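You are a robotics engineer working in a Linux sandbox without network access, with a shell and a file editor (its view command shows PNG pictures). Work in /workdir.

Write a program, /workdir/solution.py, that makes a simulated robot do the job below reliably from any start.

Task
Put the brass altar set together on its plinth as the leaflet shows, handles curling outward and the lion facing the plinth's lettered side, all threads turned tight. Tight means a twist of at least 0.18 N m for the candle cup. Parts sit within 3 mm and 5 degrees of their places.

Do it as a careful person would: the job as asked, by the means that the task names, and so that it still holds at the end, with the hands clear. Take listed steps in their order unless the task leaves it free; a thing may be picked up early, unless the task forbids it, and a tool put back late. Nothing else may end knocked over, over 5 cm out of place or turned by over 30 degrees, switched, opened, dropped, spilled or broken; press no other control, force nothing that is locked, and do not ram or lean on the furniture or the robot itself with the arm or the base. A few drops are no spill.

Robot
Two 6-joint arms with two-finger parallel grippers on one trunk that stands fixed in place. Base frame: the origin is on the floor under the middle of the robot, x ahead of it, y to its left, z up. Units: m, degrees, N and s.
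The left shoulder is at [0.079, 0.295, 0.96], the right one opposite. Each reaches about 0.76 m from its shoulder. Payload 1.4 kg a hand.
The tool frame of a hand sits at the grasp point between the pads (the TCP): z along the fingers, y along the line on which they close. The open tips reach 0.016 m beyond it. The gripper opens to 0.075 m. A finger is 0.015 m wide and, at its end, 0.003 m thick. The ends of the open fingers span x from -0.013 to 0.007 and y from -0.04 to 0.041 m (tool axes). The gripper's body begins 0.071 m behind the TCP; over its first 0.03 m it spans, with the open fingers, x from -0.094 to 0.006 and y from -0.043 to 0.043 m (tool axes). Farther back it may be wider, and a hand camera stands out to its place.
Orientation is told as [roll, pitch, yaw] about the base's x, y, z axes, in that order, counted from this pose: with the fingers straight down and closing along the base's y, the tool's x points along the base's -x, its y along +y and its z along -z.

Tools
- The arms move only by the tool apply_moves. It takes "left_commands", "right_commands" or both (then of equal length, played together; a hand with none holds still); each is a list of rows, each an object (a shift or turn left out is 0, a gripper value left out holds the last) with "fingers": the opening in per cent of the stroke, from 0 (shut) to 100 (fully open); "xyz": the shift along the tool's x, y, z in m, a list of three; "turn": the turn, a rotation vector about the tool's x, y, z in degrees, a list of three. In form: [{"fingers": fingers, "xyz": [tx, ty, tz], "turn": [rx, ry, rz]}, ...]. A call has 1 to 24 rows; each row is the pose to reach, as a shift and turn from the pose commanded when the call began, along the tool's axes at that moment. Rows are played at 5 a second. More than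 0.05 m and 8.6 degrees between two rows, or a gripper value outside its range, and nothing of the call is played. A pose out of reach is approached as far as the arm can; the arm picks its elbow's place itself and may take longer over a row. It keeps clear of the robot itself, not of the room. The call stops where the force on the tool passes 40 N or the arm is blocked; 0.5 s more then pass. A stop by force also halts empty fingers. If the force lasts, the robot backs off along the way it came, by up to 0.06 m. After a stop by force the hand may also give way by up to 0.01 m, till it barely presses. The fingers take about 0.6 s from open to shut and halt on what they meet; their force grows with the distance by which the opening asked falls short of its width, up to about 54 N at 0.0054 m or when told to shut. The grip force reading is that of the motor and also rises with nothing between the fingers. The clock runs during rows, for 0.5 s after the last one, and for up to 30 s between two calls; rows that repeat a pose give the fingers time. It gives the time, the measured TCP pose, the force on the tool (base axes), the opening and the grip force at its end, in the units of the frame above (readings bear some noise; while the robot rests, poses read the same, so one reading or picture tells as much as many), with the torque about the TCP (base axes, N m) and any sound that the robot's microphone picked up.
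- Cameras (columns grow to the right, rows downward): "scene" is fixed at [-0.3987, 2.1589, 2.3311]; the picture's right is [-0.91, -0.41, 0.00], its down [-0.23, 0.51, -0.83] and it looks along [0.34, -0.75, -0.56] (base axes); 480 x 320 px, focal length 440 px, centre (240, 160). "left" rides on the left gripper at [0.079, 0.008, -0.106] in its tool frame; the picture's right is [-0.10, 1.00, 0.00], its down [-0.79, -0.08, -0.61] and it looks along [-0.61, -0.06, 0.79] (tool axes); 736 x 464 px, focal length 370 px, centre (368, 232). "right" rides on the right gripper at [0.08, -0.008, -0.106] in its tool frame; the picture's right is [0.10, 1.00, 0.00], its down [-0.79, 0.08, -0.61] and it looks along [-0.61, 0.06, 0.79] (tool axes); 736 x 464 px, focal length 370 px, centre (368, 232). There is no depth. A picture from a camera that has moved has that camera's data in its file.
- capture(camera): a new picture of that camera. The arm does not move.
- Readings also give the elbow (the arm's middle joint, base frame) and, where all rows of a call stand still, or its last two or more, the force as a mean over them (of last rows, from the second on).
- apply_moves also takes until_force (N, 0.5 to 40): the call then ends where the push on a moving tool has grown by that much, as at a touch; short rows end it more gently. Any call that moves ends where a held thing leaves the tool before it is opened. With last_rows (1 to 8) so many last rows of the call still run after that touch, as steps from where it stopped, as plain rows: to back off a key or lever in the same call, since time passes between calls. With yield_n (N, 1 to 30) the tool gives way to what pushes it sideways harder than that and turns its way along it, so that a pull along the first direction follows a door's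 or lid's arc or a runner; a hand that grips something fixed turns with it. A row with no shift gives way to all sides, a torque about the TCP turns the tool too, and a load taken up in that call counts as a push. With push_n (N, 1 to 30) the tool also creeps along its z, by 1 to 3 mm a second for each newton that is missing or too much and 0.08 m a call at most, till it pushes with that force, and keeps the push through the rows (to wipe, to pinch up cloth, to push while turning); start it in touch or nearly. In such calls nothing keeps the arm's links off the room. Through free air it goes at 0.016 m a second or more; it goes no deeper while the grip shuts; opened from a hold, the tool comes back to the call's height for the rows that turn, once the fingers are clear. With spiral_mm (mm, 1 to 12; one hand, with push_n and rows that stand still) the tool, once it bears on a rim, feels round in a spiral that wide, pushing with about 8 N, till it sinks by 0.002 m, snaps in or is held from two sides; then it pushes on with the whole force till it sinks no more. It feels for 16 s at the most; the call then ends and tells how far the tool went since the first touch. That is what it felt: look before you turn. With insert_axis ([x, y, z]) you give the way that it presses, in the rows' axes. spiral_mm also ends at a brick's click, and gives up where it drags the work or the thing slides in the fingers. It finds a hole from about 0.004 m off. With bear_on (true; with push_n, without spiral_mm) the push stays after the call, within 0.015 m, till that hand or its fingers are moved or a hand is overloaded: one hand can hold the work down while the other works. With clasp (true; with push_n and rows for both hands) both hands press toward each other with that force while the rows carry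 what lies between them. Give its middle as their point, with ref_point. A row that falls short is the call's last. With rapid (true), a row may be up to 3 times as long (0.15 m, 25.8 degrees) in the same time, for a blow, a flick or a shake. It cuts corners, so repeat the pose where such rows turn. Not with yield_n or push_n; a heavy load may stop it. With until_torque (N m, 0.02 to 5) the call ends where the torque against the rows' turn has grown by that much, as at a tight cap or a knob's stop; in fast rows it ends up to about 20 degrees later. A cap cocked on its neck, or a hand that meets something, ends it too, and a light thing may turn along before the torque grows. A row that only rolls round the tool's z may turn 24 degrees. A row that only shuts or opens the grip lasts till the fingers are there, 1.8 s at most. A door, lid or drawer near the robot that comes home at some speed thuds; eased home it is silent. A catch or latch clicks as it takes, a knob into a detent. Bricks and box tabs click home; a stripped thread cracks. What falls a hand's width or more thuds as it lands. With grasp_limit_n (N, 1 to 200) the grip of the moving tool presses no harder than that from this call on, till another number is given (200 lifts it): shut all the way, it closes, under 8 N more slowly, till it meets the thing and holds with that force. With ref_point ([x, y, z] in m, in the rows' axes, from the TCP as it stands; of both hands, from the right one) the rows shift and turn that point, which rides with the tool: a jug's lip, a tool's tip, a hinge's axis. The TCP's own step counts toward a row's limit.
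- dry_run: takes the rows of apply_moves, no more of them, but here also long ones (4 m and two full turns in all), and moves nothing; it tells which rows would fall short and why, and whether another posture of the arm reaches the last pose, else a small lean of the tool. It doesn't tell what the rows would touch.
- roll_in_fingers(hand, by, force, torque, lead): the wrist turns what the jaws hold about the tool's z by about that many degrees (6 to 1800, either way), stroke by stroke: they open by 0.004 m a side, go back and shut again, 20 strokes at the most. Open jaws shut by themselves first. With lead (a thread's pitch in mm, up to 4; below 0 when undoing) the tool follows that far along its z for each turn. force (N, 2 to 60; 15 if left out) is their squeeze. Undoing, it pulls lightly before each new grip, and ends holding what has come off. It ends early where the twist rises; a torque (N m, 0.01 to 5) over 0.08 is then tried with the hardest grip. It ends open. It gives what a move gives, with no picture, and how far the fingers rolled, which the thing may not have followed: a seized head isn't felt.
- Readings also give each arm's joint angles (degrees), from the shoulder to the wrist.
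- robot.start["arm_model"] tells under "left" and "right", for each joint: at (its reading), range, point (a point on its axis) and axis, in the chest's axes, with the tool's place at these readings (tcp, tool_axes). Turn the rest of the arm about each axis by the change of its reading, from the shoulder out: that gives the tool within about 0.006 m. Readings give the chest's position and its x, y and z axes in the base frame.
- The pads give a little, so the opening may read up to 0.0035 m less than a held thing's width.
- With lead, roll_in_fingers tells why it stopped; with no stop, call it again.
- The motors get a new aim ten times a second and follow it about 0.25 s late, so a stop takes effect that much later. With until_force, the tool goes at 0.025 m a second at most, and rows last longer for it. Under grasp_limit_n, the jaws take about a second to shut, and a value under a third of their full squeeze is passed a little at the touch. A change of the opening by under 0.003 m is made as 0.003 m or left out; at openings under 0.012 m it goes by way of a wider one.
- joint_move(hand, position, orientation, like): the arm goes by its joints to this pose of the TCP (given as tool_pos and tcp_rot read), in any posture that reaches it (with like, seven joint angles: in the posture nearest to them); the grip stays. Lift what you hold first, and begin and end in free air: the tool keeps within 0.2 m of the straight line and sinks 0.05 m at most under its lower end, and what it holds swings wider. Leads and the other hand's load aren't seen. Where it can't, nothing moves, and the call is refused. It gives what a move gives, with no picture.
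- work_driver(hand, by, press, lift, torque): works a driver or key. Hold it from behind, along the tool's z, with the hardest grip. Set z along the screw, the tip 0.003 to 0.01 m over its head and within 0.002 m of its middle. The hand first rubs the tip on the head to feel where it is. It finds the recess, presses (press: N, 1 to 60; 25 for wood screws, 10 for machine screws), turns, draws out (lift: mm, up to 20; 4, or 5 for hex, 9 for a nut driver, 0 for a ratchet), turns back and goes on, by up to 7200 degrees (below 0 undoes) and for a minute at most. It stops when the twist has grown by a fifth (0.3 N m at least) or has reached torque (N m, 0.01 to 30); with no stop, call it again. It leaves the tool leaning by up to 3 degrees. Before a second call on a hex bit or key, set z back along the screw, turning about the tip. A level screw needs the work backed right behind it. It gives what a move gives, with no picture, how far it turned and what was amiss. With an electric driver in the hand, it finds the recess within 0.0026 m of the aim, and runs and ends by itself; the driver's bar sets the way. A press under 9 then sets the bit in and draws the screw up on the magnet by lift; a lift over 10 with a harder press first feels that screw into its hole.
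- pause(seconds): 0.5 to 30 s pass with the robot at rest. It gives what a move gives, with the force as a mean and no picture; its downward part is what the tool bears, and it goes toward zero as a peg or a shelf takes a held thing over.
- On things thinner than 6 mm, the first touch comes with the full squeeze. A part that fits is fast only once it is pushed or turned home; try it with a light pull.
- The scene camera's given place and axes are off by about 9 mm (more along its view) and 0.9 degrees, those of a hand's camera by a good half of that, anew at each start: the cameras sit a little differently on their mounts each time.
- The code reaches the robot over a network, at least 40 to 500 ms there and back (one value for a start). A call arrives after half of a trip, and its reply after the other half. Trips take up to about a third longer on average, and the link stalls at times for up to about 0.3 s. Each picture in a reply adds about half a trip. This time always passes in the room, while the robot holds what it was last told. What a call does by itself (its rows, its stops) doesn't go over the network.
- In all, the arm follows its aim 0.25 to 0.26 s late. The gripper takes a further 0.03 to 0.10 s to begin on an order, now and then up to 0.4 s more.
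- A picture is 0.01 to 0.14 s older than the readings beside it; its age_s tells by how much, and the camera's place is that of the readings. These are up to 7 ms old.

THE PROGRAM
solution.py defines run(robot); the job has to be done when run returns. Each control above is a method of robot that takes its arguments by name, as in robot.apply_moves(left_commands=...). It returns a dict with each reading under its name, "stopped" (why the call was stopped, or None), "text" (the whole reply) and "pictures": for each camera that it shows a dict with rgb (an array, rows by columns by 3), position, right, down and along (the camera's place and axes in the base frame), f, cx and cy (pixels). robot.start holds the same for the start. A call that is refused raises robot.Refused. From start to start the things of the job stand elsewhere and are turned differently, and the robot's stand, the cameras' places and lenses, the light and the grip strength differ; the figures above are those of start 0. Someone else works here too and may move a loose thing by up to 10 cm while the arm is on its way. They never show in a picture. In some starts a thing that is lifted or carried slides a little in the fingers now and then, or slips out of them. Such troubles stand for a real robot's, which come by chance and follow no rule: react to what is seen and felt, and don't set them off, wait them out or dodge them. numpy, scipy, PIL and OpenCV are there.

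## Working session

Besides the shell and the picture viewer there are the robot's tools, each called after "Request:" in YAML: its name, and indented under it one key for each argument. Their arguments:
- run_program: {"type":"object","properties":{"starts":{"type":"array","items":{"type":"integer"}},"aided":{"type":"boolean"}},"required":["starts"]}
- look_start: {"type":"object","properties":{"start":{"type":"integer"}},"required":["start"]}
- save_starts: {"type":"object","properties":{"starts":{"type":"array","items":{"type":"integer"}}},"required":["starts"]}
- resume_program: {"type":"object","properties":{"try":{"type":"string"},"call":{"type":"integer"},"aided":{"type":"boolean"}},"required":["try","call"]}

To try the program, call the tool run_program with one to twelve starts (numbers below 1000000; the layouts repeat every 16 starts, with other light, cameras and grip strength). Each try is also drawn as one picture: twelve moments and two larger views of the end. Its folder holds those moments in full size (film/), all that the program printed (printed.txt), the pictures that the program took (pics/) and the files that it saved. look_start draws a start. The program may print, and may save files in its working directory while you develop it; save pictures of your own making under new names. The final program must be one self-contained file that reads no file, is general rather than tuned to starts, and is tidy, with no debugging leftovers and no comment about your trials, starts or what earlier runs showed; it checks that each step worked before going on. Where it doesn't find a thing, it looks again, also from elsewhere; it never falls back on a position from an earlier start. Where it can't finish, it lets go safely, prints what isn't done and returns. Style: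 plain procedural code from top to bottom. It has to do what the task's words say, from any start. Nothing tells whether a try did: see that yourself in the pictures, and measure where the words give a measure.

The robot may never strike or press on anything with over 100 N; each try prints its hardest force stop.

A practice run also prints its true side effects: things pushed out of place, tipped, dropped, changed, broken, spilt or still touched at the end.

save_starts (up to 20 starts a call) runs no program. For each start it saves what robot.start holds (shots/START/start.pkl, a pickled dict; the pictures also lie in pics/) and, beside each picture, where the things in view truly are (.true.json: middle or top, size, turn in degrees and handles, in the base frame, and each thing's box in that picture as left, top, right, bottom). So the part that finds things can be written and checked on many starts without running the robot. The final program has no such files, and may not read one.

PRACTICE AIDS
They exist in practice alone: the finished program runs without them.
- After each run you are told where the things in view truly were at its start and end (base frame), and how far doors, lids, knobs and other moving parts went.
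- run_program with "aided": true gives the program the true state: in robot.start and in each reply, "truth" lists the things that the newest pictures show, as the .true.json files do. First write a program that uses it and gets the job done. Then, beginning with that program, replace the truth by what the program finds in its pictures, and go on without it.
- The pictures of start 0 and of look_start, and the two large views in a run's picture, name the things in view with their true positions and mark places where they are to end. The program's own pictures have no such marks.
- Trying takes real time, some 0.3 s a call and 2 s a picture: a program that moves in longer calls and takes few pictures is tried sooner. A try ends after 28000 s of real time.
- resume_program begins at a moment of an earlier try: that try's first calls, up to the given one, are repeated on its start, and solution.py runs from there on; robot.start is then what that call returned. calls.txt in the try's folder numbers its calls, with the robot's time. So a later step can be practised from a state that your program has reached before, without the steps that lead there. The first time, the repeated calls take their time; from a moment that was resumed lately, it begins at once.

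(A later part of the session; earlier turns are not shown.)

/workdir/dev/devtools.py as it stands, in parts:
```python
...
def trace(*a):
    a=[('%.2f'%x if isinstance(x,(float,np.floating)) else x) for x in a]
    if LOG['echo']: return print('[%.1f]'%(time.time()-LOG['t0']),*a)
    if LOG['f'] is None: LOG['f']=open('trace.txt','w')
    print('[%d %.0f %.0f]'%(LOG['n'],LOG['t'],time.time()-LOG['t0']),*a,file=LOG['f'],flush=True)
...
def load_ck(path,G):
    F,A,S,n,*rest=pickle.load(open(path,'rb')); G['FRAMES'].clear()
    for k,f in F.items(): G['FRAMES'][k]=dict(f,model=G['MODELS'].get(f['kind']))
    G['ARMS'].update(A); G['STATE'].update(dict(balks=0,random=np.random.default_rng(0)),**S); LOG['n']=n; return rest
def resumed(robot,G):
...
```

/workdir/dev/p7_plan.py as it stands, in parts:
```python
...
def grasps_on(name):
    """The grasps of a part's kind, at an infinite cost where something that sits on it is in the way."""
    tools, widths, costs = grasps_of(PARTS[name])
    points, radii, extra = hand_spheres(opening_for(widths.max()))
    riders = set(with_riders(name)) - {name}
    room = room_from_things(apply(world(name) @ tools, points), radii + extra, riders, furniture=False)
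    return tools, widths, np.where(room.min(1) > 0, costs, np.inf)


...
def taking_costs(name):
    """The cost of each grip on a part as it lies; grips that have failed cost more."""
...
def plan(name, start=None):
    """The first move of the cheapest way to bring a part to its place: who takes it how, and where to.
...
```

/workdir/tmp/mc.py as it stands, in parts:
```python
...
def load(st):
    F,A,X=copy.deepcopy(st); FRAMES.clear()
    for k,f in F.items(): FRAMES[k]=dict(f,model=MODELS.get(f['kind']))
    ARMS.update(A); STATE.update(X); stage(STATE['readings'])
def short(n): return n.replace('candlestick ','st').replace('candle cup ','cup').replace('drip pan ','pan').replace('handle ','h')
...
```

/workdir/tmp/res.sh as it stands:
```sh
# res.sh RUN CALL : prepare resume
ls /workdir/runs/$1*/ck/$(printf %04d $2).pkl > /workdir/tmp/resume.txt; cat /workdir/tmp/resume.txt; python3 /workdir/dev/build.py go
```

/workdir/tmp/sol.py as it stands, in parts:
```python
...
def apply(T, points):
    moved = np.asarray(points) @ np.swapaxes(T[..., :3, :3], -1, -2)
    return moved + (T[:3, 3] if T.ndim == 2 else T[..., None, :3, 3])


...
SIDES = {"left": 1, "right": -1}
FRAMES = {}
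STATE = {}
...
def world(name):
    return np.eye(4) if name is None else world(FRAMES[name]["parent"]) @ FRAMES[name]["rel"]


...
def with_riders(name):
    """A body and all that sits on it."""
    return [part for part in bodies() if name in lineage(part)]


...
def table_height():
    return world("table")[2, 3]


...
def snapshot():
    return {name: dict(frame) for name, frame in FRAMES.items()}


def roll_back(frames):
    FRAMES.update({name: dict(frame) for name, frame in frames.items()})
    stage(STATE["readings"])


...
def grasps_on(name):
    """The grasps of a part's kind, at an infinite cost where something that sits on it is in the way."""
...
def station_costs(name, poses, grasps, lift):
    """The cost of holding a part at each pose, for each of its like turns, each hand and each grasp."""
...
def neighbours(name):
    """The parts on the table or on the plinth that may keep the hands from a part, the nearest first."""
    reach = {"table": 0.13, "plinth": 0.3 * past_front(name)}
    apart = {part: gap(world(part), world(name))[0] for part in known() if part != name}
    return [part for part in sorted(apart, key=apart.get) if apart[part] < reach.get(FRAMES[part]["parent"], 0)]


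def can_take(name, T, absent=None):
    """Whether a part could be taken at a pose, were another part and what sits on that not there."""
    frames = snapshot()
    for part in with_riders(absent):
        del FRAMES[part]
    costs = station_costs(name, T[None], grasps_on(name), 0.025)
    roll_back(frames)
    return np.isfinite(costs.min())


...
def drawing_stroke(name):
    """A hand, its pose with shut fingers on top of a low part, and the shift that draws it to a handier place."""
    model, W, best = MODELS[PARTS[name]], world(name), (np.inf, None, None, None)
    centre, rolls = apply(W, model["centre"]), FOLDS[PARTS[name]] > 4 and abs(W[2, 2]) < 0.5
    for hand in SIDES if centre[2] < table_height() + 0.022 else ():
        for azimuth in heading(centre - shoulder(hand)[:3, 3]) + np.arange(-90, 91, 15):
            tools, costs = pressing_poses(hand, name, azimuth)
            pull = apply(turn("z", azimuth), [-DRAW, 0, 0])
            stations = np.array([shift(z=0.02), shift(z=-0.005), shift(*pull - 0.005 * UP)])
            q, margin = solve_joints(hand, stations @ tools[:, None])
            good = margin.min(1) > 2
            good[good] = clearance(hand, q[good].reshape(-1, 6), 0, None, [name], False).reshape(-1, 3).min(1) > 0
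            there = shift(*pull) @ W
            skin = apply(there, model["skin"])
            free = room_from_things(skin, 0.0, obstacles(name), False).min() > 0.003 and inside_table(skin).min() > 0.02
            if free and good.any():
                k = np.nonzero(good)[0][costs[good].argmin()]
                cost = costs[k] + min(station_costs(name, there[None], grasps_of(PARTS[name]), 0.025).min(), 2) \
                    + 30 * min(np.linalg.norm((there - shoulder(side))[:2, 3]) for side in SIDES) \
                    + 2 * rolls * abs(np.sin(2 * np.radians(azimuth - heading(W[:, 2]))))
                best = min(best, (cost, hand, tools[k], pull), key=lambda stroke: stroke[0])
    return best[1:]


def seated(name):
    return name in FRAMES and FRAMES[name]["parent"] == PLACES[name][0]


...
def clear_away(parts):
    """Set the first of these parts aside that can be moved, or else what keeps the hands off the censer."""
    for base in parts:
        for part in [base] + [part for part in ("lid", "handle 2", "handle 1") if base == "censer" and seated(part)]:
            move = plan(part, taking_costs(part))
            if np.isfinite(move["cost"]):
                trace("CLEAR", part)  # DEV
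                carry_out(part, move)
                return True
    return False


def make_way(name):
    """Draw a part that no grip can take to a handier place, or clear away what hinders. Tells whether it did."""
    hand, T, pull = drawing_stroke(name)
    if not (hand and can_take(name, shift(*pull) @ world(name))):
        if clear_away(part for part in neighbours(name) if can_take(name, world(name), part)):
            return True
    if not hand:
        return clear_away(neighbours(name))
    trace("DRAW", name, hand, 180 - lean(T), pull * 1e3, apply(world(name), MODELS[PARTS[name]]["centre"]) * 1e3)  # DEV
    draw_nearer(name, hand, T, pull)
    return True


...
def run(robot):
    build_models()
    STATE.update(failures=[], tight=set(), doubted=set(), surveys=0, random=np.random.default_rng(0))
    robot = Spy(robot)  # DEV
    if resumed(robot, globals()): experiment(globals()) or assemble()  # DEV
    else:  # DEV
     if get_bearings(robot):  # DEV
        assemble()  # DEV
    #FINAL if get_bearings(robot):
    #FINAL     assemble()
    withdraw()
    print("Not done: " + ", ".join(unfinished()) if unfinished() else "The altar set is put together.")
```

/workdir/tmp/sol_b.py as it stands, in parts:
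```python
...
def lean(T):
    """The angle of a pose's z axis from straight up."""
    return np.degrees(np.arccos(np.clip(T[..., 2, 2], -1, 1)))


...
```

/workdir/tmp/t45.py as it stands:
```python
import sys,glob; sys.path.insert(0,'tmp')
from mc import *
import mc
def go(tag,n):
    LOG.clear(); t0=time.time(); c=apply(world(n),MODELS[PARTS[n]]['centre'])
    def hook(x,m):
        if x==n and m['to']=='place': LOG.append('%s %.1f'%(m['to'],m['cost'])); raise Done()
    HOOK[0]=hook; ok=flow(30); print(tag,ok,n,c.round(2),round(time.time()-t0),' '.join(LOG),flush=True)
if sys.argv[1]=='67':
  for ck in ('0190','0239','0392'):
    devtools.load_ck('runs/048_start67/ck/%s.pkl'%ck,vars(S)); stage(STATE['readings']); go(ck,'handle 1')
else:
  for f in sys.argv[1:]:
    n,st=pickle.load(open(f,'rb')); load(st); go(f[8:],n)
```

```bash
cd /workdir; python3 - <<'E'
import sys
sys.path.insert(0,'tmp'); from ed import *
sub('p7_plan.py','''def can_take(name, T, absent=None):
    """Whether a part could be taken at a pose, were another part and what sits on that not there."""
    frames = snapshot()
    for part in with_riders(absent):
        del FRAMES[part]
    costs = station_costs(name, T[None], grasps_on(name), 0.025)
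    roll_back(frames)
    return np.isfinite(costs.min())
''','''def can_take(name, T):
    return np.isfinite(station_costs(name, T[None], grasps_on(name), 0.025).min())


def without(absent, function, *arguments):
    """What a function would give, were a part and all that sits on it not there."""
    frames = snapshot()
    for part in with_riders(absent):
        del FRAMES[part]
    result = function(*arguments)
    roll_back(frames)
    return result
''')
sub('p7_plan.py','''    for hand in SIDES if centre[2] < table_height() + 0.022 else ():''','''    for hand in SIDES if apply(W, model["hull"])[:, 2].max() < table_height() + 0.07 else ():''')
sub('p9_run.py','''            if np.isfinite(move["cost"]):
                trace("CLEAR", part)  # DEV
''','''            if np.isfinite(move["cost"]) and STATE["cleared"].count(part) < 2:
                trace("CLEAR", part)  # DEV
                STATE["cleared"].append(part)
''')
sub('p9_run.py','''if can_take(name, world(name), part)):''','''if without(part, can_take, name, world(name))):''')
sub('p9_run.py','''        return clear_away(neighbours(name))''','''        return clear_away(part for part in neighbours(name)
                          if not seated(part) or without(part, drawing_stroke, name)[0])''')
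sub('p9_run.py','''STATE.update(failures=[], tight=set(),''','''STATE.update(failures=[], cleared=[], tight=set(),''')
sub('devtools.py','dict(balks=0,','dict(balks=0,cleared=[],')
E
sed -i "s/ARMS.update(A); STATE.update(X)/ARMS.update(A); STATE.update({'cleared':[],**X})/" tmp/mc.py
python3 dev/build.py; cp tmp/sol.py tmp/sol_b.py
(TAG=b SOL=tmp/sol_b.py python3 tmp/mc.py base 0 1 2 3 4 5 6 7 8 9 10 > tmp/b0.txt 2>&1 &); SOL=tmp/sol_b.py timeout 570 python3 tmp/t45.py tmp/bad/a_*;  TAG=b SOL=tmp/sol_b.py timeout 400 python3 tmp/mc.py base 11 12 13 14 15 > tmp/b1.txt 2>&1; sleep 60; cat tmp/b0.txt tmp/b1.txt
```

```text
a_shove_1_13_9_0.pkl True candlestick 2 [0.71 0.04 0.77] 4 st1:R2.0>t st2:R4.5>t st1:R0.5>p st2:R1.5>t place 0.4
a_shove_1_2_1_0.pkl True ash cup [0.75 0.05 0.77] 5 DRAW ash cup DRAW ash cup place 1.0
a_shove_1_2_1_1.pkl True ash cup [0.72 0.01 0.77] 6 DRAW ash cup DRAW ash cup place 3.6
a_shove_1_4_8_2.pkl True drip pan 2 [0.64 0.06 0.74] 20 lid:L1.0>t censer:L1.2>t pan2:L1.7>t censer:L0.1>p lid:L0.0>p place 0.3
a_shove_1_5_6_2.pkl True candlestick 2 [0.75 0.02 0.77] 10 censer:L5.9>t st2:L2.4>t censer:L2.5>p place 0.2
0 True 128 DRAW cup1 DRAW cup1 DRAW cup1 cup1:L5.6>t censer:L0.1>p ash cup:L0.2>p h1:L2.4>o h1:R0.5>p h2:L3.5>t h2:L1.8>p lid:L0.1>p st1:R0.6>p st2:L0.9>p pan1:L0.3>p pan2:L0.3>p cup1:L0.4>p cup2:L0.2>p
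1 True 56 censer:L1.3>t censer:L0.3>p ash cup:L0.2>p h1:L2.4>o h1:R0.5>p h2:L2.7>p lid:L1.1>t lid:L0.1>p st1:R0.6>p st2:L1.7>p pan1:L0.3>p pan2:L0.3>p cup1:L1.3>t cup1:R0.2>p cup2:L1.4>t cup2:L0.2>p
2 True 13 censer:L0.0>p ash cup:L0.5>p h1:L2.1>o h1:R0.1>p h2:R2.1>o h2:L0.1>p lid:L0.0>p st1:R0.7>p st2:R1.2>p pan1:R0.3>p pan2:R0.6>p cup1:R0.3>p cup2:L1.3>p
11 True 11 censer:L1.0>t censer:L0.0>p ash cup:L0.2>p h1:R2.1>o h1:L0.1>p h2:L2.3>p lid:L0.9>p st1:R0.5>p st2:L0.7>p pan1:R0.3>p pan2:L0.3>p cup1:L0.3>p cup2:L0.2>p
12 True 14 censer:L0.0>p ash cup:L0.2>p h1:L2.0>o h1:R0.1>p h2:L2.0>p lid:L1.1>t lid:R0.1>p st1:R0.1>p st2:R0.7>p pan1:L0.3>p pan2:R0.7>p cup1:R0.3>p cup2:L0.6>p
13 True 10 lid:L1.6>t censer:L1.0>t censer:L0.0>p ash cup:L0.2>p h1:R2.6>o h1:L0.4>p h2:L3.3>t h2:L1.6>p lid:R0.6>p st1:R0.5>p st2:R1.3>p pan1:R0.3>p pan2:L0.3>p cup1:R0.3>p cup2:L0.3>p
14 True 15 pan2:L1.7>t censer:L1.1>t censer:L0.0>p ash cup:L0.2>p h1:L2.2>o h1:R0.3>p h2:L2.4>p lid:L1.1>t lid:L0.1>p st1:R0.5>p st2:L0.6>p pan1:L0.3>p pan2:L0.3>p cup1:R0.2>p cup2:L0.3>p
15 True 57 DRAW h2 cup2:L1.4>t censer:L0.1>p ash cup:L0.2>p h1:R2.1>o h1:L0.2>p h2:L3.4>t h2:R1.5>p lid:L1.1>p st1:R0.3>p st2:L0.7>p pan1:R0.3>p pan2:L0.3>p cup1:R0.3>p cup2:L0.2>p
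```

```bash
cd /workdir; python3 - <<'E'
import sys
sys.path.insert(0,'tmp'); from ed import *
sub('p7_plan.py','''    """The grasps of a part's kind, at an infinite cost where something that sits on it is in the way."""''','''    """The grasps of a part's kind, at an infinite cost where something that sits on it is in the way or may fall."""''')
sub('p7_plan.py','''    return tools, widths, np.where(room.min(1) > 0, costs, np.inf)''','''    return tools, widths, np.where((room.min(1) > 0) & (costs < 1 if riders else True), costs, np.inf)''')
E
sleep 100; cat tmp/b0.txt; cat > tmp/t44.py <<'E'
import sys; sys.path.insert(0,'tmp')
from mc import *
import cProfile,pstats
n,st,m=pickle.load(open('tmp/mc_b_0.pkl','rb'))[0]; load(st)
pr=cProfile.Profile(); pr.enable()
m=plan(n,taking_costs(n))
pr.disable(); print(m['cost'],np.sort(taking_costs(n).min(0))[:5],m['grip']['width'],lean(world(n)@m['grip']['grasp']),lean(m['pose']))
pstats.Stats(pr).sort_stats('cumtime').print_stats(14)
E
SOL=tmp/sol_b.py python3 tmp/t44.py 2>&1 | cut -c1-170
```

```text
0 True 128 DRAW cup1 DRAW cup1 DRAW cup1 cup1:L5.6>t censer:L0.1>p ash cup:L0.2>p h1:L2.4>o h1:R0.5>p h2:L3.5>t h2:L1.8>p lid:L0.1>p st1:R0.6>p st2:L0.9>p pan1:L0.3>p pan2:L0.3>p cup1:L0.4>p cup2:L0.2>p
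1 True 56 censer:L1.3>t censer:L0.3>p ash cup:L0.2>p h1:L2.4>o h1:R0.5>p h2:L2.7>p lid:L1.1>t lid:L0.1>p st1:R0.6>p st2:L1.7>p pan1:L0.3>p pan2:L0.3>p cup1:L1.3>t cup1:R0.2>p cup2:L1.4>t cup2:L0.2>p
2 True 13 censer:L0.0>p ash cup:L0.5>p h1:L2.1>o h1:R0.1>p h2:R2.1>o h2:L0.1>p lid:L0.0>p st1:R0.7>p st2:R1.2>p pan1:R0.3>p pan2:R0.6>p cup1:R0.3>p cup2:L1.3>p
3 True 71 h1:L4.9>t cup2:L1.1>t censer:L0.0>p ash cup:L0.2>p h1:R2.2>o h1:L0.2>p h2:L2.7>p lid:L0.0>p st1:R0.5>p st2:R1.5>p pan1:R0.3>p pan2:L0.3>p cup1:L1.3>t cup1:R0.2>p cup2:L0.0>p
4 True 10 DRAW pan2 censer:L0.3>p ash cup:L0.2>p h1:R2.2>o h1:L0.2>p h2:L1.8>p lid:L0.4>p st1:R0.5>p st2:L0.6>p pan1:R0.4>p pan2:R1.8>t pan2:L0.3>p cup1:R0.2>p cup2:L0.2>p
5 True 34 censer:L0.0>p ash cup:L0.2>p h1:L2.2>o h1:R0.2>p h2:R2.1>o h2:L0.2>p lid:L0.1>p st1:R0.7>p st2:L1.1>p pan1:R0.3>p pan2:R1.5>t pan2:L0.3>p cup1:R0.2>p cup2:R1.4>t cup2:L0.0>p
6 True 16 censer:L1.0>t censer:L0.0>p ash cup:L0.2>p h1:L2.3>o h1:R0.3>p h2:L3.2>t h2:R1.6>p lid:L1.1>t lid:L0.1>p st1:R0.5>p st2:L1.5>p pan1:R0.3>p pan2:L0.3>p cup1:L0.8>p cup2:L0.5>p
5.514526526904117 [1.07 1.07 1.07 1.07 1.07] 0.037 137.61733320310094 79.26761389839456
         1316366 function calls (1270517 primitive calls) in 27.972 seconds

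   Ordered by: cumulative time
   List reduced from 220 to 14 due to restriction <14>

   ncalls  tottime  percall  cumtime  percall filename:lineno(function)
        1    0.005    0.005   27.857   27.857 /workdir/tmp/sol_b.py:1609(plan)
       10    0.131    0.013   27.829    2.783 /workdir/tmp/sol_b.py:1480(stance_costs)
        4    0.038    0.009   27.824    6.956 /workdir/tmp/sol_b.py:1495(station_costs)
      623    0.266    0.000   25.444    0.041 /workdir/tmp/sol_b.py:921(clearance)
      626   10.861    0.017   20.286    0.032 /workdir/tmp/sol_b.py:890(room_from_things)
     3064    1.332    0.000    7.289    0.002 /workdir/tmp/sol_b.py:212(model_distance)
     3064    3.903    0.001    3.903    0.001 {built-in method scipy.ndimage._nd_image.geometric_transform}
      625    0.356    0.001    3.373    0.005 /workdir/tmp/sol_b.py:872(arm_spheres)
    15586    2.558    0.000    2.651    0.000 /workdir/tmp/sol_b.py:49(apply)
       24    0.399    0.017    2.162    0.090 /workdir/tmp/sol_b.py:522(solve_joints)
     1248    0.817    0.001    1.768    0.001 /workdir/tmp/sol_b.py:487(joint_frames)
    15062    1.588    0.000    1.588    0.000 {method 'reduce' of 'numpy.ufunc' objects}
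       48    1.429    0.030    1.532    0.032 /workdir/tmp/sol_b.py:505(joint_angles)
```

```bash
cd /workdir; sleep 45; cat tmp/b0.txt | tail -4; bash tmp/res.sh 048_start67 190; cp tmp/sol.py tmp/sol_b.py; (TAG=b SOL=tmp/sol_b.py nohup python3 tmp/mc.py run slip 2 1 0 1 2 3 4 5 6 7 8 9 10 11 12 13 14 15 > tmp/r0.txt 2>&1 &)
```

```text
6 True 16 censer:L1.0>t censer:L0.0>p ash cup:L0.2>p h1:L2.3>o h1:R0.3>p h2:L3.2>t h2:R1.6>p lid:L1.1>t lid:L0.1>p st1:R0.5>p st2:L1.5>p pan1:R0.3>p pan2:L0.3>p cup1:L0.8>p cup2:L0.5>p
7 True 8 censer:L0.1>p ash cup:L0.3>p h1:L2.2>o h1:R0.3>p h2:L3.2>t h2:L1.5>p lid:L0.1>p st1:R0.5>p st2:L1.2>p pan1:R0.3>p pan2:L0.3>p cup1:R0.4>p cup2:L0.3>p
8 True 13 censer:L0.0>p ash cup:L0.2>p h1:L2.2>o h1:R0.1>p h2:L3.8>o h2:R1.4>t h2:L0.4>p lid:L1.3>p st1:R0.5>p st2:L0.6>p pan1:L0.3>p pan2:L0.3>p cup1:L0.2>p cup2:L0.7>p
9 True 44 censer:L0.3>p ash cup:L0.2>p h1:L2.2>o h1:R0.2>p h2:L1.6>p lid:L1.1>t lid:R0.1>p st1:R0.3>p st2:R0.7>p pan1:R0.3>p pan2:R0.4>p cup1:R0.2>p cup2:L1.3>t cup2:R0.2>p
/workdir/runs/048_start67/ck/0190.pkl
```

Request:
resume_program:
  try: "048_start67"
  call: 190

```text
start 67: the program ran to its end; ended at 509 s after 124 calls; force stops 0; side effects: brass liner is still touched; picture: runs/049_start67/film.png
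truly, at the start (base frame, m): wooden plinth middle [0.505, 0.15, 0.757], turned -90.0 degrees; brass censer middle [0.659, 0.326, 0.788], turned -81.0 degrees; copper ash cup middle [0.51, 0.418, 0.763], turned -8.0 degrees; lion lid middle [0.364, 0.343, 0.771], turned -115.0 degrees; curled handle middle [0.402, 0.211, 0.747], turned -169.0 degrees; brass candlestick middle [0.543, -0.332, 0.806], turned -116.0 degrees; drip pan middle [0.358, -0.043, 0.748], turned -135.0 degrees; curled handle middle [0.649, 0.107, 0.747], turned 111.0 degrees; brass candlestick middle [0.637, -0.192, 0.806], turned 137.0 degrees; drip pan middle [0.489, -0.153, 0.748], turned -23.0 degrees; candle cup middle [0.614, 0.208, 0.755], turned 34.0 degrees; candle cup middle [0.39, 0.057, 0.755], turned -165.0 degrees
truly, at the end (base frame, m): wooden plinth middle [0.505, 0.15, 0.757], turned -90.0 degrees; brass censer middle [0.502, 0.205, 0.815], turned -86.0 degrees; copper ash cup middle [0.214, 0.524, 0.999], turned 80.0 degrees; lion lid middle [0.364, 0.343, 0.771], turned -115.0 degrees; curled handle middle [0.402, 0.211, 0.747], turned -169.0 degrees; brass candlestick middle [0.543, -0.332, 0.806], turned -116.0 degrees; drip pan middle [0.358, -0.043, 0.748], turned -135.0 degrees; curled handle middle [0.522, 0.429, 0.747], turned 140.0 degrees; brass candlestick middle [0.637, -0.192, 0.806], turned 137.0 degrees; drip pan middle [0.489, -0.153, 0.748], turned -23.0 degrees; candle cup middle [0.417, 0.48, 0.758], turned 141.0 degrees; candle cup middle [0.39, 0.057, 0.755], turned -165.0 degrees
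Setback: the left arm was stopped on its way: stopped in row 7 (left hand): the held thing left the tool; the commanded pose is now the measured one
Setback: the ash cup cannot be found
Setback: the censer has slid in the fingers
Setback: there is no spot for the censer
Setback: there is no spot for the censer
Setback: there is no spot for the censer
Setback: there is no spot for the censer
Setback: there is no spot for the censer
Setback: there is no spot for the censer
Setback: there is no spot for the censer
Setback: there is no spot for the censer
Setback: there is no spot for the censer
Setback: there is no spot for the censer
Setback: there is no spot for the censer
Not done: censer, handle 1, handle 2, lid, candlestick 1, candlestick 2, drip pan 1, drip pan 2, candle cup 1, candle cup 2
```

```bash
cd /workdir; grep -E "MOVE|SETB|PLACED|CLEAR|DRAW|SHORT|stopped|forget|confirm|closed|grasp error|CK|review|see |try " runs/049_start67/trace.txt | cut -c1-260 | head -70; cat tmp/r0.txt
```

```text
[190 0 437] CK handle 1
[190 0 444] CLEAR censer
[190 0 444] MOVE censer left table 1.09 57.00 39.44 40.00
[195 314 466]   see [1.51 1.55] ash cup 0.85/79 censer 0.85/232 plinth 0.99/209 rings 0.91/32 [ 0.14  0.3  -0.09 -0.03 -0.1  -0.23] [-0.05 -0.35 -0.16 -0.2  -0.07 -0.73]
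[197 317 470]   see [1.52] ash cup 0.88/87 censer 0.81/270 plinth 0.99/215 rings 0.86/33 [ 0.13  0.29 -0.09 -0.07 -0.04 -0.21] [-0.02 -0.35 -0.25 -0.13 -0.02 -0.82]
[202 322 476] grasp error [ 0.65 -0.52  0.85  0.13 -0.02  0.06]
[203 324 480] closed 56.70 57.00 60.00
[205 325 487]   see [1.42 1.42] ash cup 0.73/96 censer 0.76/315 plinth 0.99/211 rings 0.80/12 [ 0.11  0.6  -0.13 -0.03 -0.05 -0.18] [-4.81  0.02  3.6  -0.01 -3.94 -0.03]
[206 329 495] stopped stopped in row 7 (left hand): the held thing left the tool; the comman
[206 329 495] SETBACK the left arm was stopped on its way: stopped in row 7 (left hand): the held thing left the tool; the commanded pose is now the measured one
[206 329 495] CK censer
[236 363 558] review 11 censer 0.01/628 ash cup 0.20/88 handle 1 0.88/342 handle 2 0.97/351 lid 0.98/294 candlestick 1 0.97/701 candlestick 2 0.98/690 drip pan 1 0.96/482 drip pan 2 0.98/289 candle cup 1 0.97/208 candle cup 2 0.98/144 plinth 0.71/1093 rings 0.
[236 363 559]   confirm censer 0.06 770
[236 363 559] forget censer
[236 363 560]   confirm censer 0.05 893
[236 363 561]   try censer 0.82 0.00 [0.5  0.21] 0.71 999 0.81
[236 363 562]   try censer 0.78 0.00 [0.5  0.21] 0.59 998 0.68
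[236 363 563]   try censer 0.73 65.17 [0.49 0.19] 0.24 1020 0.33
[236 363 564]   try censer 0.73 81.77 [0.46 0.22] 0.28 1072 0.33
[236 363 564]   try censer 0.72 65.17 [0.51 0.27] 0.19 1058 0.33
[236 363 565]   try censer 0.72 65.17 [0.56 0.2 ] 0.32 974 0.43
[236 363 566]   try censer 0.72 65.17 [0.56 0.22] 0.28 1010 0.39
[236 363 567]   try censer 0.70 65.17 [0.46 0.23] 0.18 987 0.33
[236 363 567]   try ash cup 0.70 78.11 [0.64 0.05] 0.08 331 0.11
[236 363 567]   try ash cup 0.69 78.11 [0.67 0.39] 0.06 211 0.10
[236 363 567]   try ash cup 0.68 0.00 [0.65 0.07] 0.07 330 0.11
[236 363 568]   try censer 0.68 56.00 [0.48 0.17] 0.30 954 0.36
[236 363 569]   try censer 0.68 56.00 [0.49 0.18] 0.26 1019 0.33
[236 363 569]   try censer 0.67 131.88 [0.47 0.22] 0.29 998 0.41
[236 363 570]   try censer 0.67 110.06 [0.51 0.28] 0.27 1005 0.37
[236 363 570]   try ash cup 0.67 180.00 [0.66 0.06] 0.02 357 0.04
[236 363 571]   try censer 0.67 131.88 [0.47 0.21] 0.34 1074 0.44
[236 363 572]   try censer 0.67 110.06 [0.54 0.25] 0.26 981 0.41
[236 363 572]   try censer 0.67 110.06 [0.47 0.18] 0.26 975 0.34
[236 363 573]   try censer 0.67 110.06 [0.51 0.28] 0.25 982 0.36
[236 363 574]   try censer 0.66 0.00 [0.51 0.21] 0.49 1014 0.74
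[236 363 575]   try censer 0.66 74.29 [0.48 0.19] 0.25 941 0.38
[236 363 575]   try censer 0.66 74.29 [0.49 0.23] 0.24 1114 0.28
[236 363 576]   try censer 0.66 74.29 [0.51 0.26] 0.24 970 0.39
[236 363 577]   try censer 0.66 180.00 [0.51 0.21] 0.33 1024 0.50
[236 363 578]   try censer 0.65 81.77 [0.5  0.27] 0.11 1029 0.31
[236 363 578]   try ash cup 0.65 78.11 [0.62 0.37] 0.12 333 0.17
[236 363 579]   try censer 0.65 56.00 [0.48 0.23] 0.16 930 0.29
[236 363 579]   try ash cup 0.65 0.00 [0.62 0.34] 0.06 345 0.17
[236 363 580]   try censer 0.65 81.77 [0.51 0.27] 0.23 941 0.37
[236 363 580]   try ash cup 0.65 180.00 [0.67 0.43] 0.07 215 0.17
[236 363 581]   try censer 0.63 110.06 [0.56 0.22] 0.22 943 0.40
[236 363 581]   try ash cup 0.63 0.00 [0.62 0.29] 0.07 384 0.17
[236 363 582]   try censer 0.63 110.06 [0.57 0.2 ] 0.23 988 0.39
[236 363 583]   try censer 0.63 74.29 [0.48 0.22] 0.19 944 0.31
[236 363 583]   try ash cup 0.63 180.00 [0.63 0.36] 0.03 346 0.13
[236 363 583]   try ash cup 0.63 0.00 [0.66 0.42] 0.13 215 0.09
[236 363 584]   try censer 0.63 65.17 [0.52 0.17] 0.21 989 0.32
[236 363 585]   try censer 0.62 131.88 [0.55 0.22] 0.19 877 0.36
[236 363 586]   try censer 0.61 180.00 [0.52 0.22] 0.28 1048 0.50
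[236 363 586]   try ash cup 0.61 0.00 [0.61 0.21] 0.08 304 0.12
[236 363 587]   try censer 0.61 110.06 [0.56 0.21] 0.24 1000 0.39
[236 363 588]   try censer 0.61 74.29 [0.46 0.22] 0.15 959 0.28
[236 363 588]   try censer 0.61 74.29 [0.54 0.18] 0.17 946 0.36
[236 363 589]   try censer 0.61 81.77 [0.53 0.17] 0.17 989 0.34
[236 363 590]   try censer 0.60 180.00 [0.51 0.22] 0.32 1049 0.45
[236 363 590]   try censer 0.60 110.06 [0.52 0.17] 0.21 984 0.32
[236 363 591]   try censer 0.60 110.06 [0.57 0.24] 0.19 934 0.37
[236 363 592]   try censer 0.60 110.06 [0.57 0.21] 0.22 1006 0.38
[236 363 592]   try ash cup 0.60 180.00 [0.62 0.21] 0.11 310 0.16
[236 363 593]   try censer 0.60 110.06 [0.57 0.24] 0.15 930 0.36
[236 363 594]   try censer 0.59 131.88 [0.54 0.21] 0.23 889 0.36
[236 363 594]   try censer 0.59 131.88 [0.54 0.21] 0.15 972 0.31
[236 363 595]   try ash cup 0.58 180.00 [0.63 0.29] 0.05 365 0.18
[236 363 595]   try censer 0.58 110.06 [0.56 0.25] 0.18 936 0.38
ok  0 0 0 cup1 lean 79 [0.38 0.46] [-312. -192.] 5 s censer:L0.1>p ash cup:L0.2>p h1:L2.4>o h1:R0.5>p h2:L3.5>t h2:L1.9>p lid:L0.1>p st1:R0.6>p st2:L0.9>p pan1:L0.3>p pan2:L0.3>p place 0.3
layout 0 bad 0 of 13
BAD 1 8 0 st2 lean 180 [0.67 0.06] [142. 115.] 1 s FAIL the candlestick 2 cannot be brought to i
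layout 1 bad 1 of 28
layout 2 bad 1 of 39
ok  3 1 0 cup2 lean 180 [0.68 0.24] [-89. 177.] 36 s censer:L0.0>p ash cup:L0.2>p h1:R2.2>o h1:L0.2>p h2:L2.7>p lid:L0.0>p st1:R0.5>p st2:R1.5>p pan1:R0.3>p pan2:L0.3>p cup1:L1.3>t cup1:R0.2>p other hand 2.3
layout 3 bad 1 of 53
layout 4 bad 1 of 65
BAD 5 6 0 st2 lean 180 [0.62 0.11] [-16.  85.] 1 s FAIL the candlestick 2 cannot be brought to i
layout 5 bad 2 of 78
ok  6 9 0 st2 lean 98 [ 0.67 -0.11] [264. 118.] 10 s DRAW st2 other hand 2.5
layout 6 bad 2 of 92
layout 7 bad 2 of 104
layout 8 bad 2 of 116
layout 9 bad 2 of 129
ok  10 0 0 cup2 lean 79 [0.45 0.36] [-204.  -53.] 21 s censer:L0.2>p ash cup:L0.2>p h1:R2.2>o h1:L0.1>p h2:R1.5>p lid:L0.0>p st1:R0.5>p st2:R1.3>p pan1:R0.3>p pan2:L0.3>p cup1:R0.7>p place 0.5
layout 10 bad 2 of 141
layout 11 bad 2 of 153
layout 12 bad 2 of 165
ok  13 0 0 lid lean 111 [ 0.46 -0.02] [135. -94.] 9 s censer:L1.0>t censer:L0.0>p ash cup:L0.2>p h1:R2.6>o h1:L0.4>p h2:R3.3>t h2:R1.4>p other hand 2.3
layout 13 bad 2 of 179
ok  14 5 0 h2 lean 90 [0.43 0.26] [-64. -72.] 10 s DRAW h2 place 2.4
layout 14 bad 2 of 193
ok  15 4 0 h2 lean 77 [0.6  0.19] [-59.  98.] 16 s DRAW h2 DRAW h2 DRAW h2 table 5.4
layout 15 bad 2 of 206
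```

View /workdir/runs/049_start67/film.png

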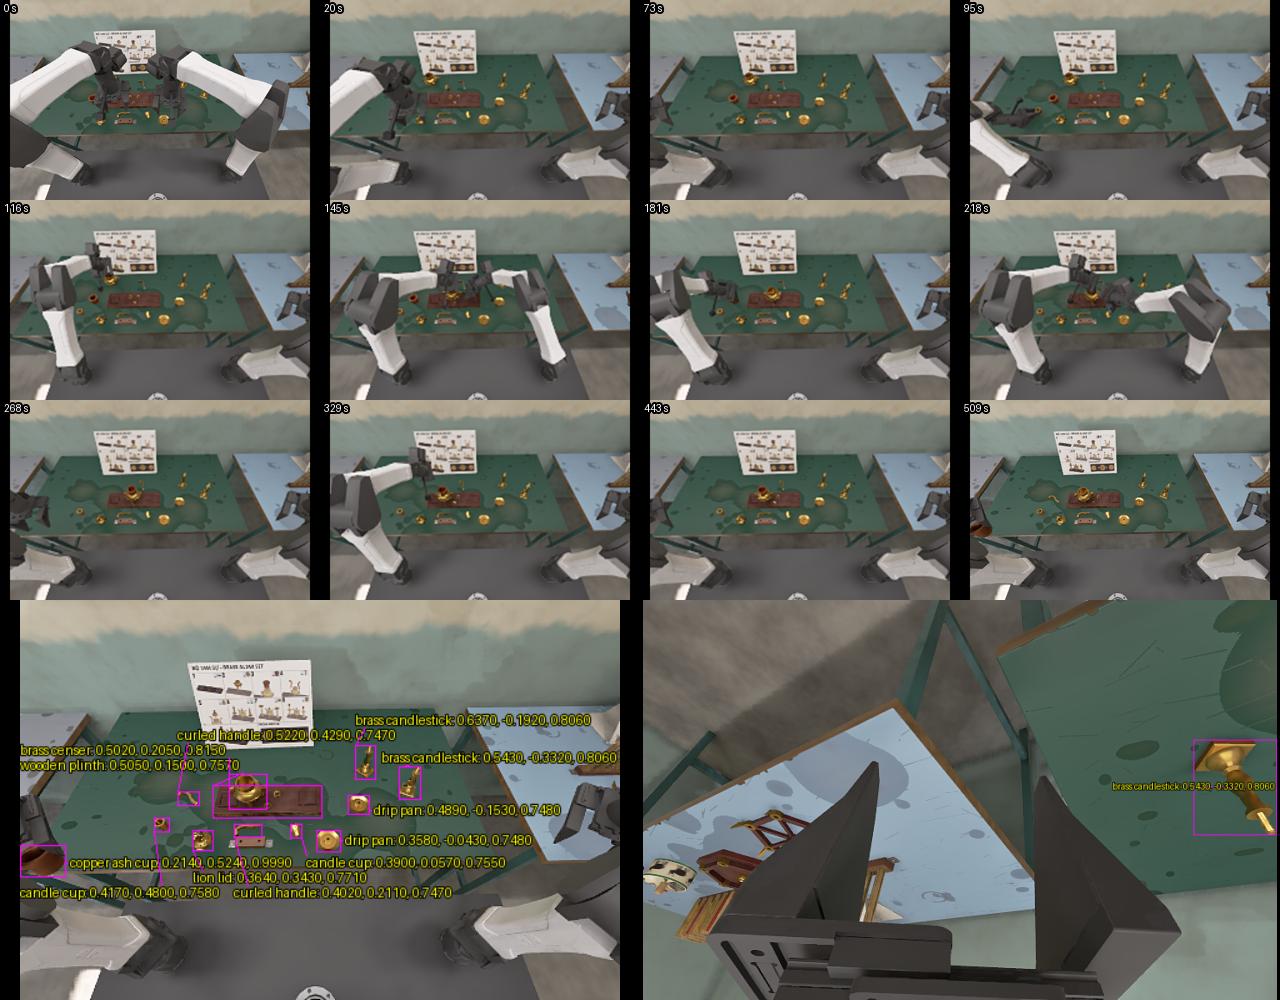

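```bash
cd /workdir; ls dev tmp | head -120; wc -l dev/*.py
```

```text
dev:
__pycache__
build.py
devtools.py
p0_dev.py
p1_geometry.py
p2_shapes.py
p3_frames.py
p4_vision.py
p5_motion.py
p6_scene.py
p7_plan.py
p8_skills.py
p9_run.py

tmp:
P_ash.pkl
P_censer.pkl
P_cup.pkl
P_handle.pkl
P_lid.pkl
P_pan.pkl
P_stick.pkl
__pycache__
a.py
a.txt
all1.sh
all4.sh
b.txt
b0.txt
b1.txt
bad
c4.py
col.py
crops.py
ed.py
exp.py
f1.py
f2.py
fs.py
h.py
kinfit.py
lefts.png
m.png
m1.png
m2.png
m3.png
m_ash.png
m_censer.png
m_cup.png
m_handle.png
m_lid.png
m_pan.png
m_stick.png
mc.py
mc_a_0.pkl
mc_a_1.pkl
mc_a_10.pkl
mc_a_11.pkl
mc_a_12.pkl
mc_a_13.pkl
mc_a_14.pkl
mc_a_15.pkl
mc_a_2.pkl
mc_a_3.pkl
mc_a_4.pkl
mc_a_5.pkl
mc_a_6.pkl
mc_a_7.pkl
mc_a_8.pkl
mc_a_9.pkl
mc_b_0.pkl
mc_b_1.pkl
mc_b_10.pkl
mc_b_11.pkl
mc_b_12.pkl
mc_b_13.pkl
mc_b_14.pkl
mc_b_15.pkl
mc_b_2.pkl
mc_b_3.pkl
mc_b_4.pkl
mc_b_5.pkl
mc_b_6.pkl
mc_b_7.pkl
mc_b_8.pkl
mc_b_9.pkl
mont.py
o1.txt
o2.txt
r0.txt
r1.txt
res.sh
resume.txt
rows2.pkl
scenes.png
servo1.pkl
sh.py
sol.py
sol_a.py
sol_b.py
st0.pkl
st1.pkl
st10.pkl
st11.pkl
st12.pkl
st13.pkl
st14.pkl
st15.pkl
st2.pkl
st3.pkl
st4.pkl
st5.pkl
st6.pkl
st7.pkl
st8.pkl
st9.pkl
store.py
sv.py
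t1.py
     7 dev/build.py
    56 dev/devtools.py
     3 dev/p0_dev.py
   228 dev/p1_geometry.py
   159 dev/p2_shapes.py
   208 dev/p3_frames.py
   242 dev/p4_vision.py
   216 dev/p5_motion.py
   328 dev/p6_scene.py
   408 dev/p7_plan.py
   382 dev/p8_skills.py
   232 dev/p9_run.py
  2469 total
```

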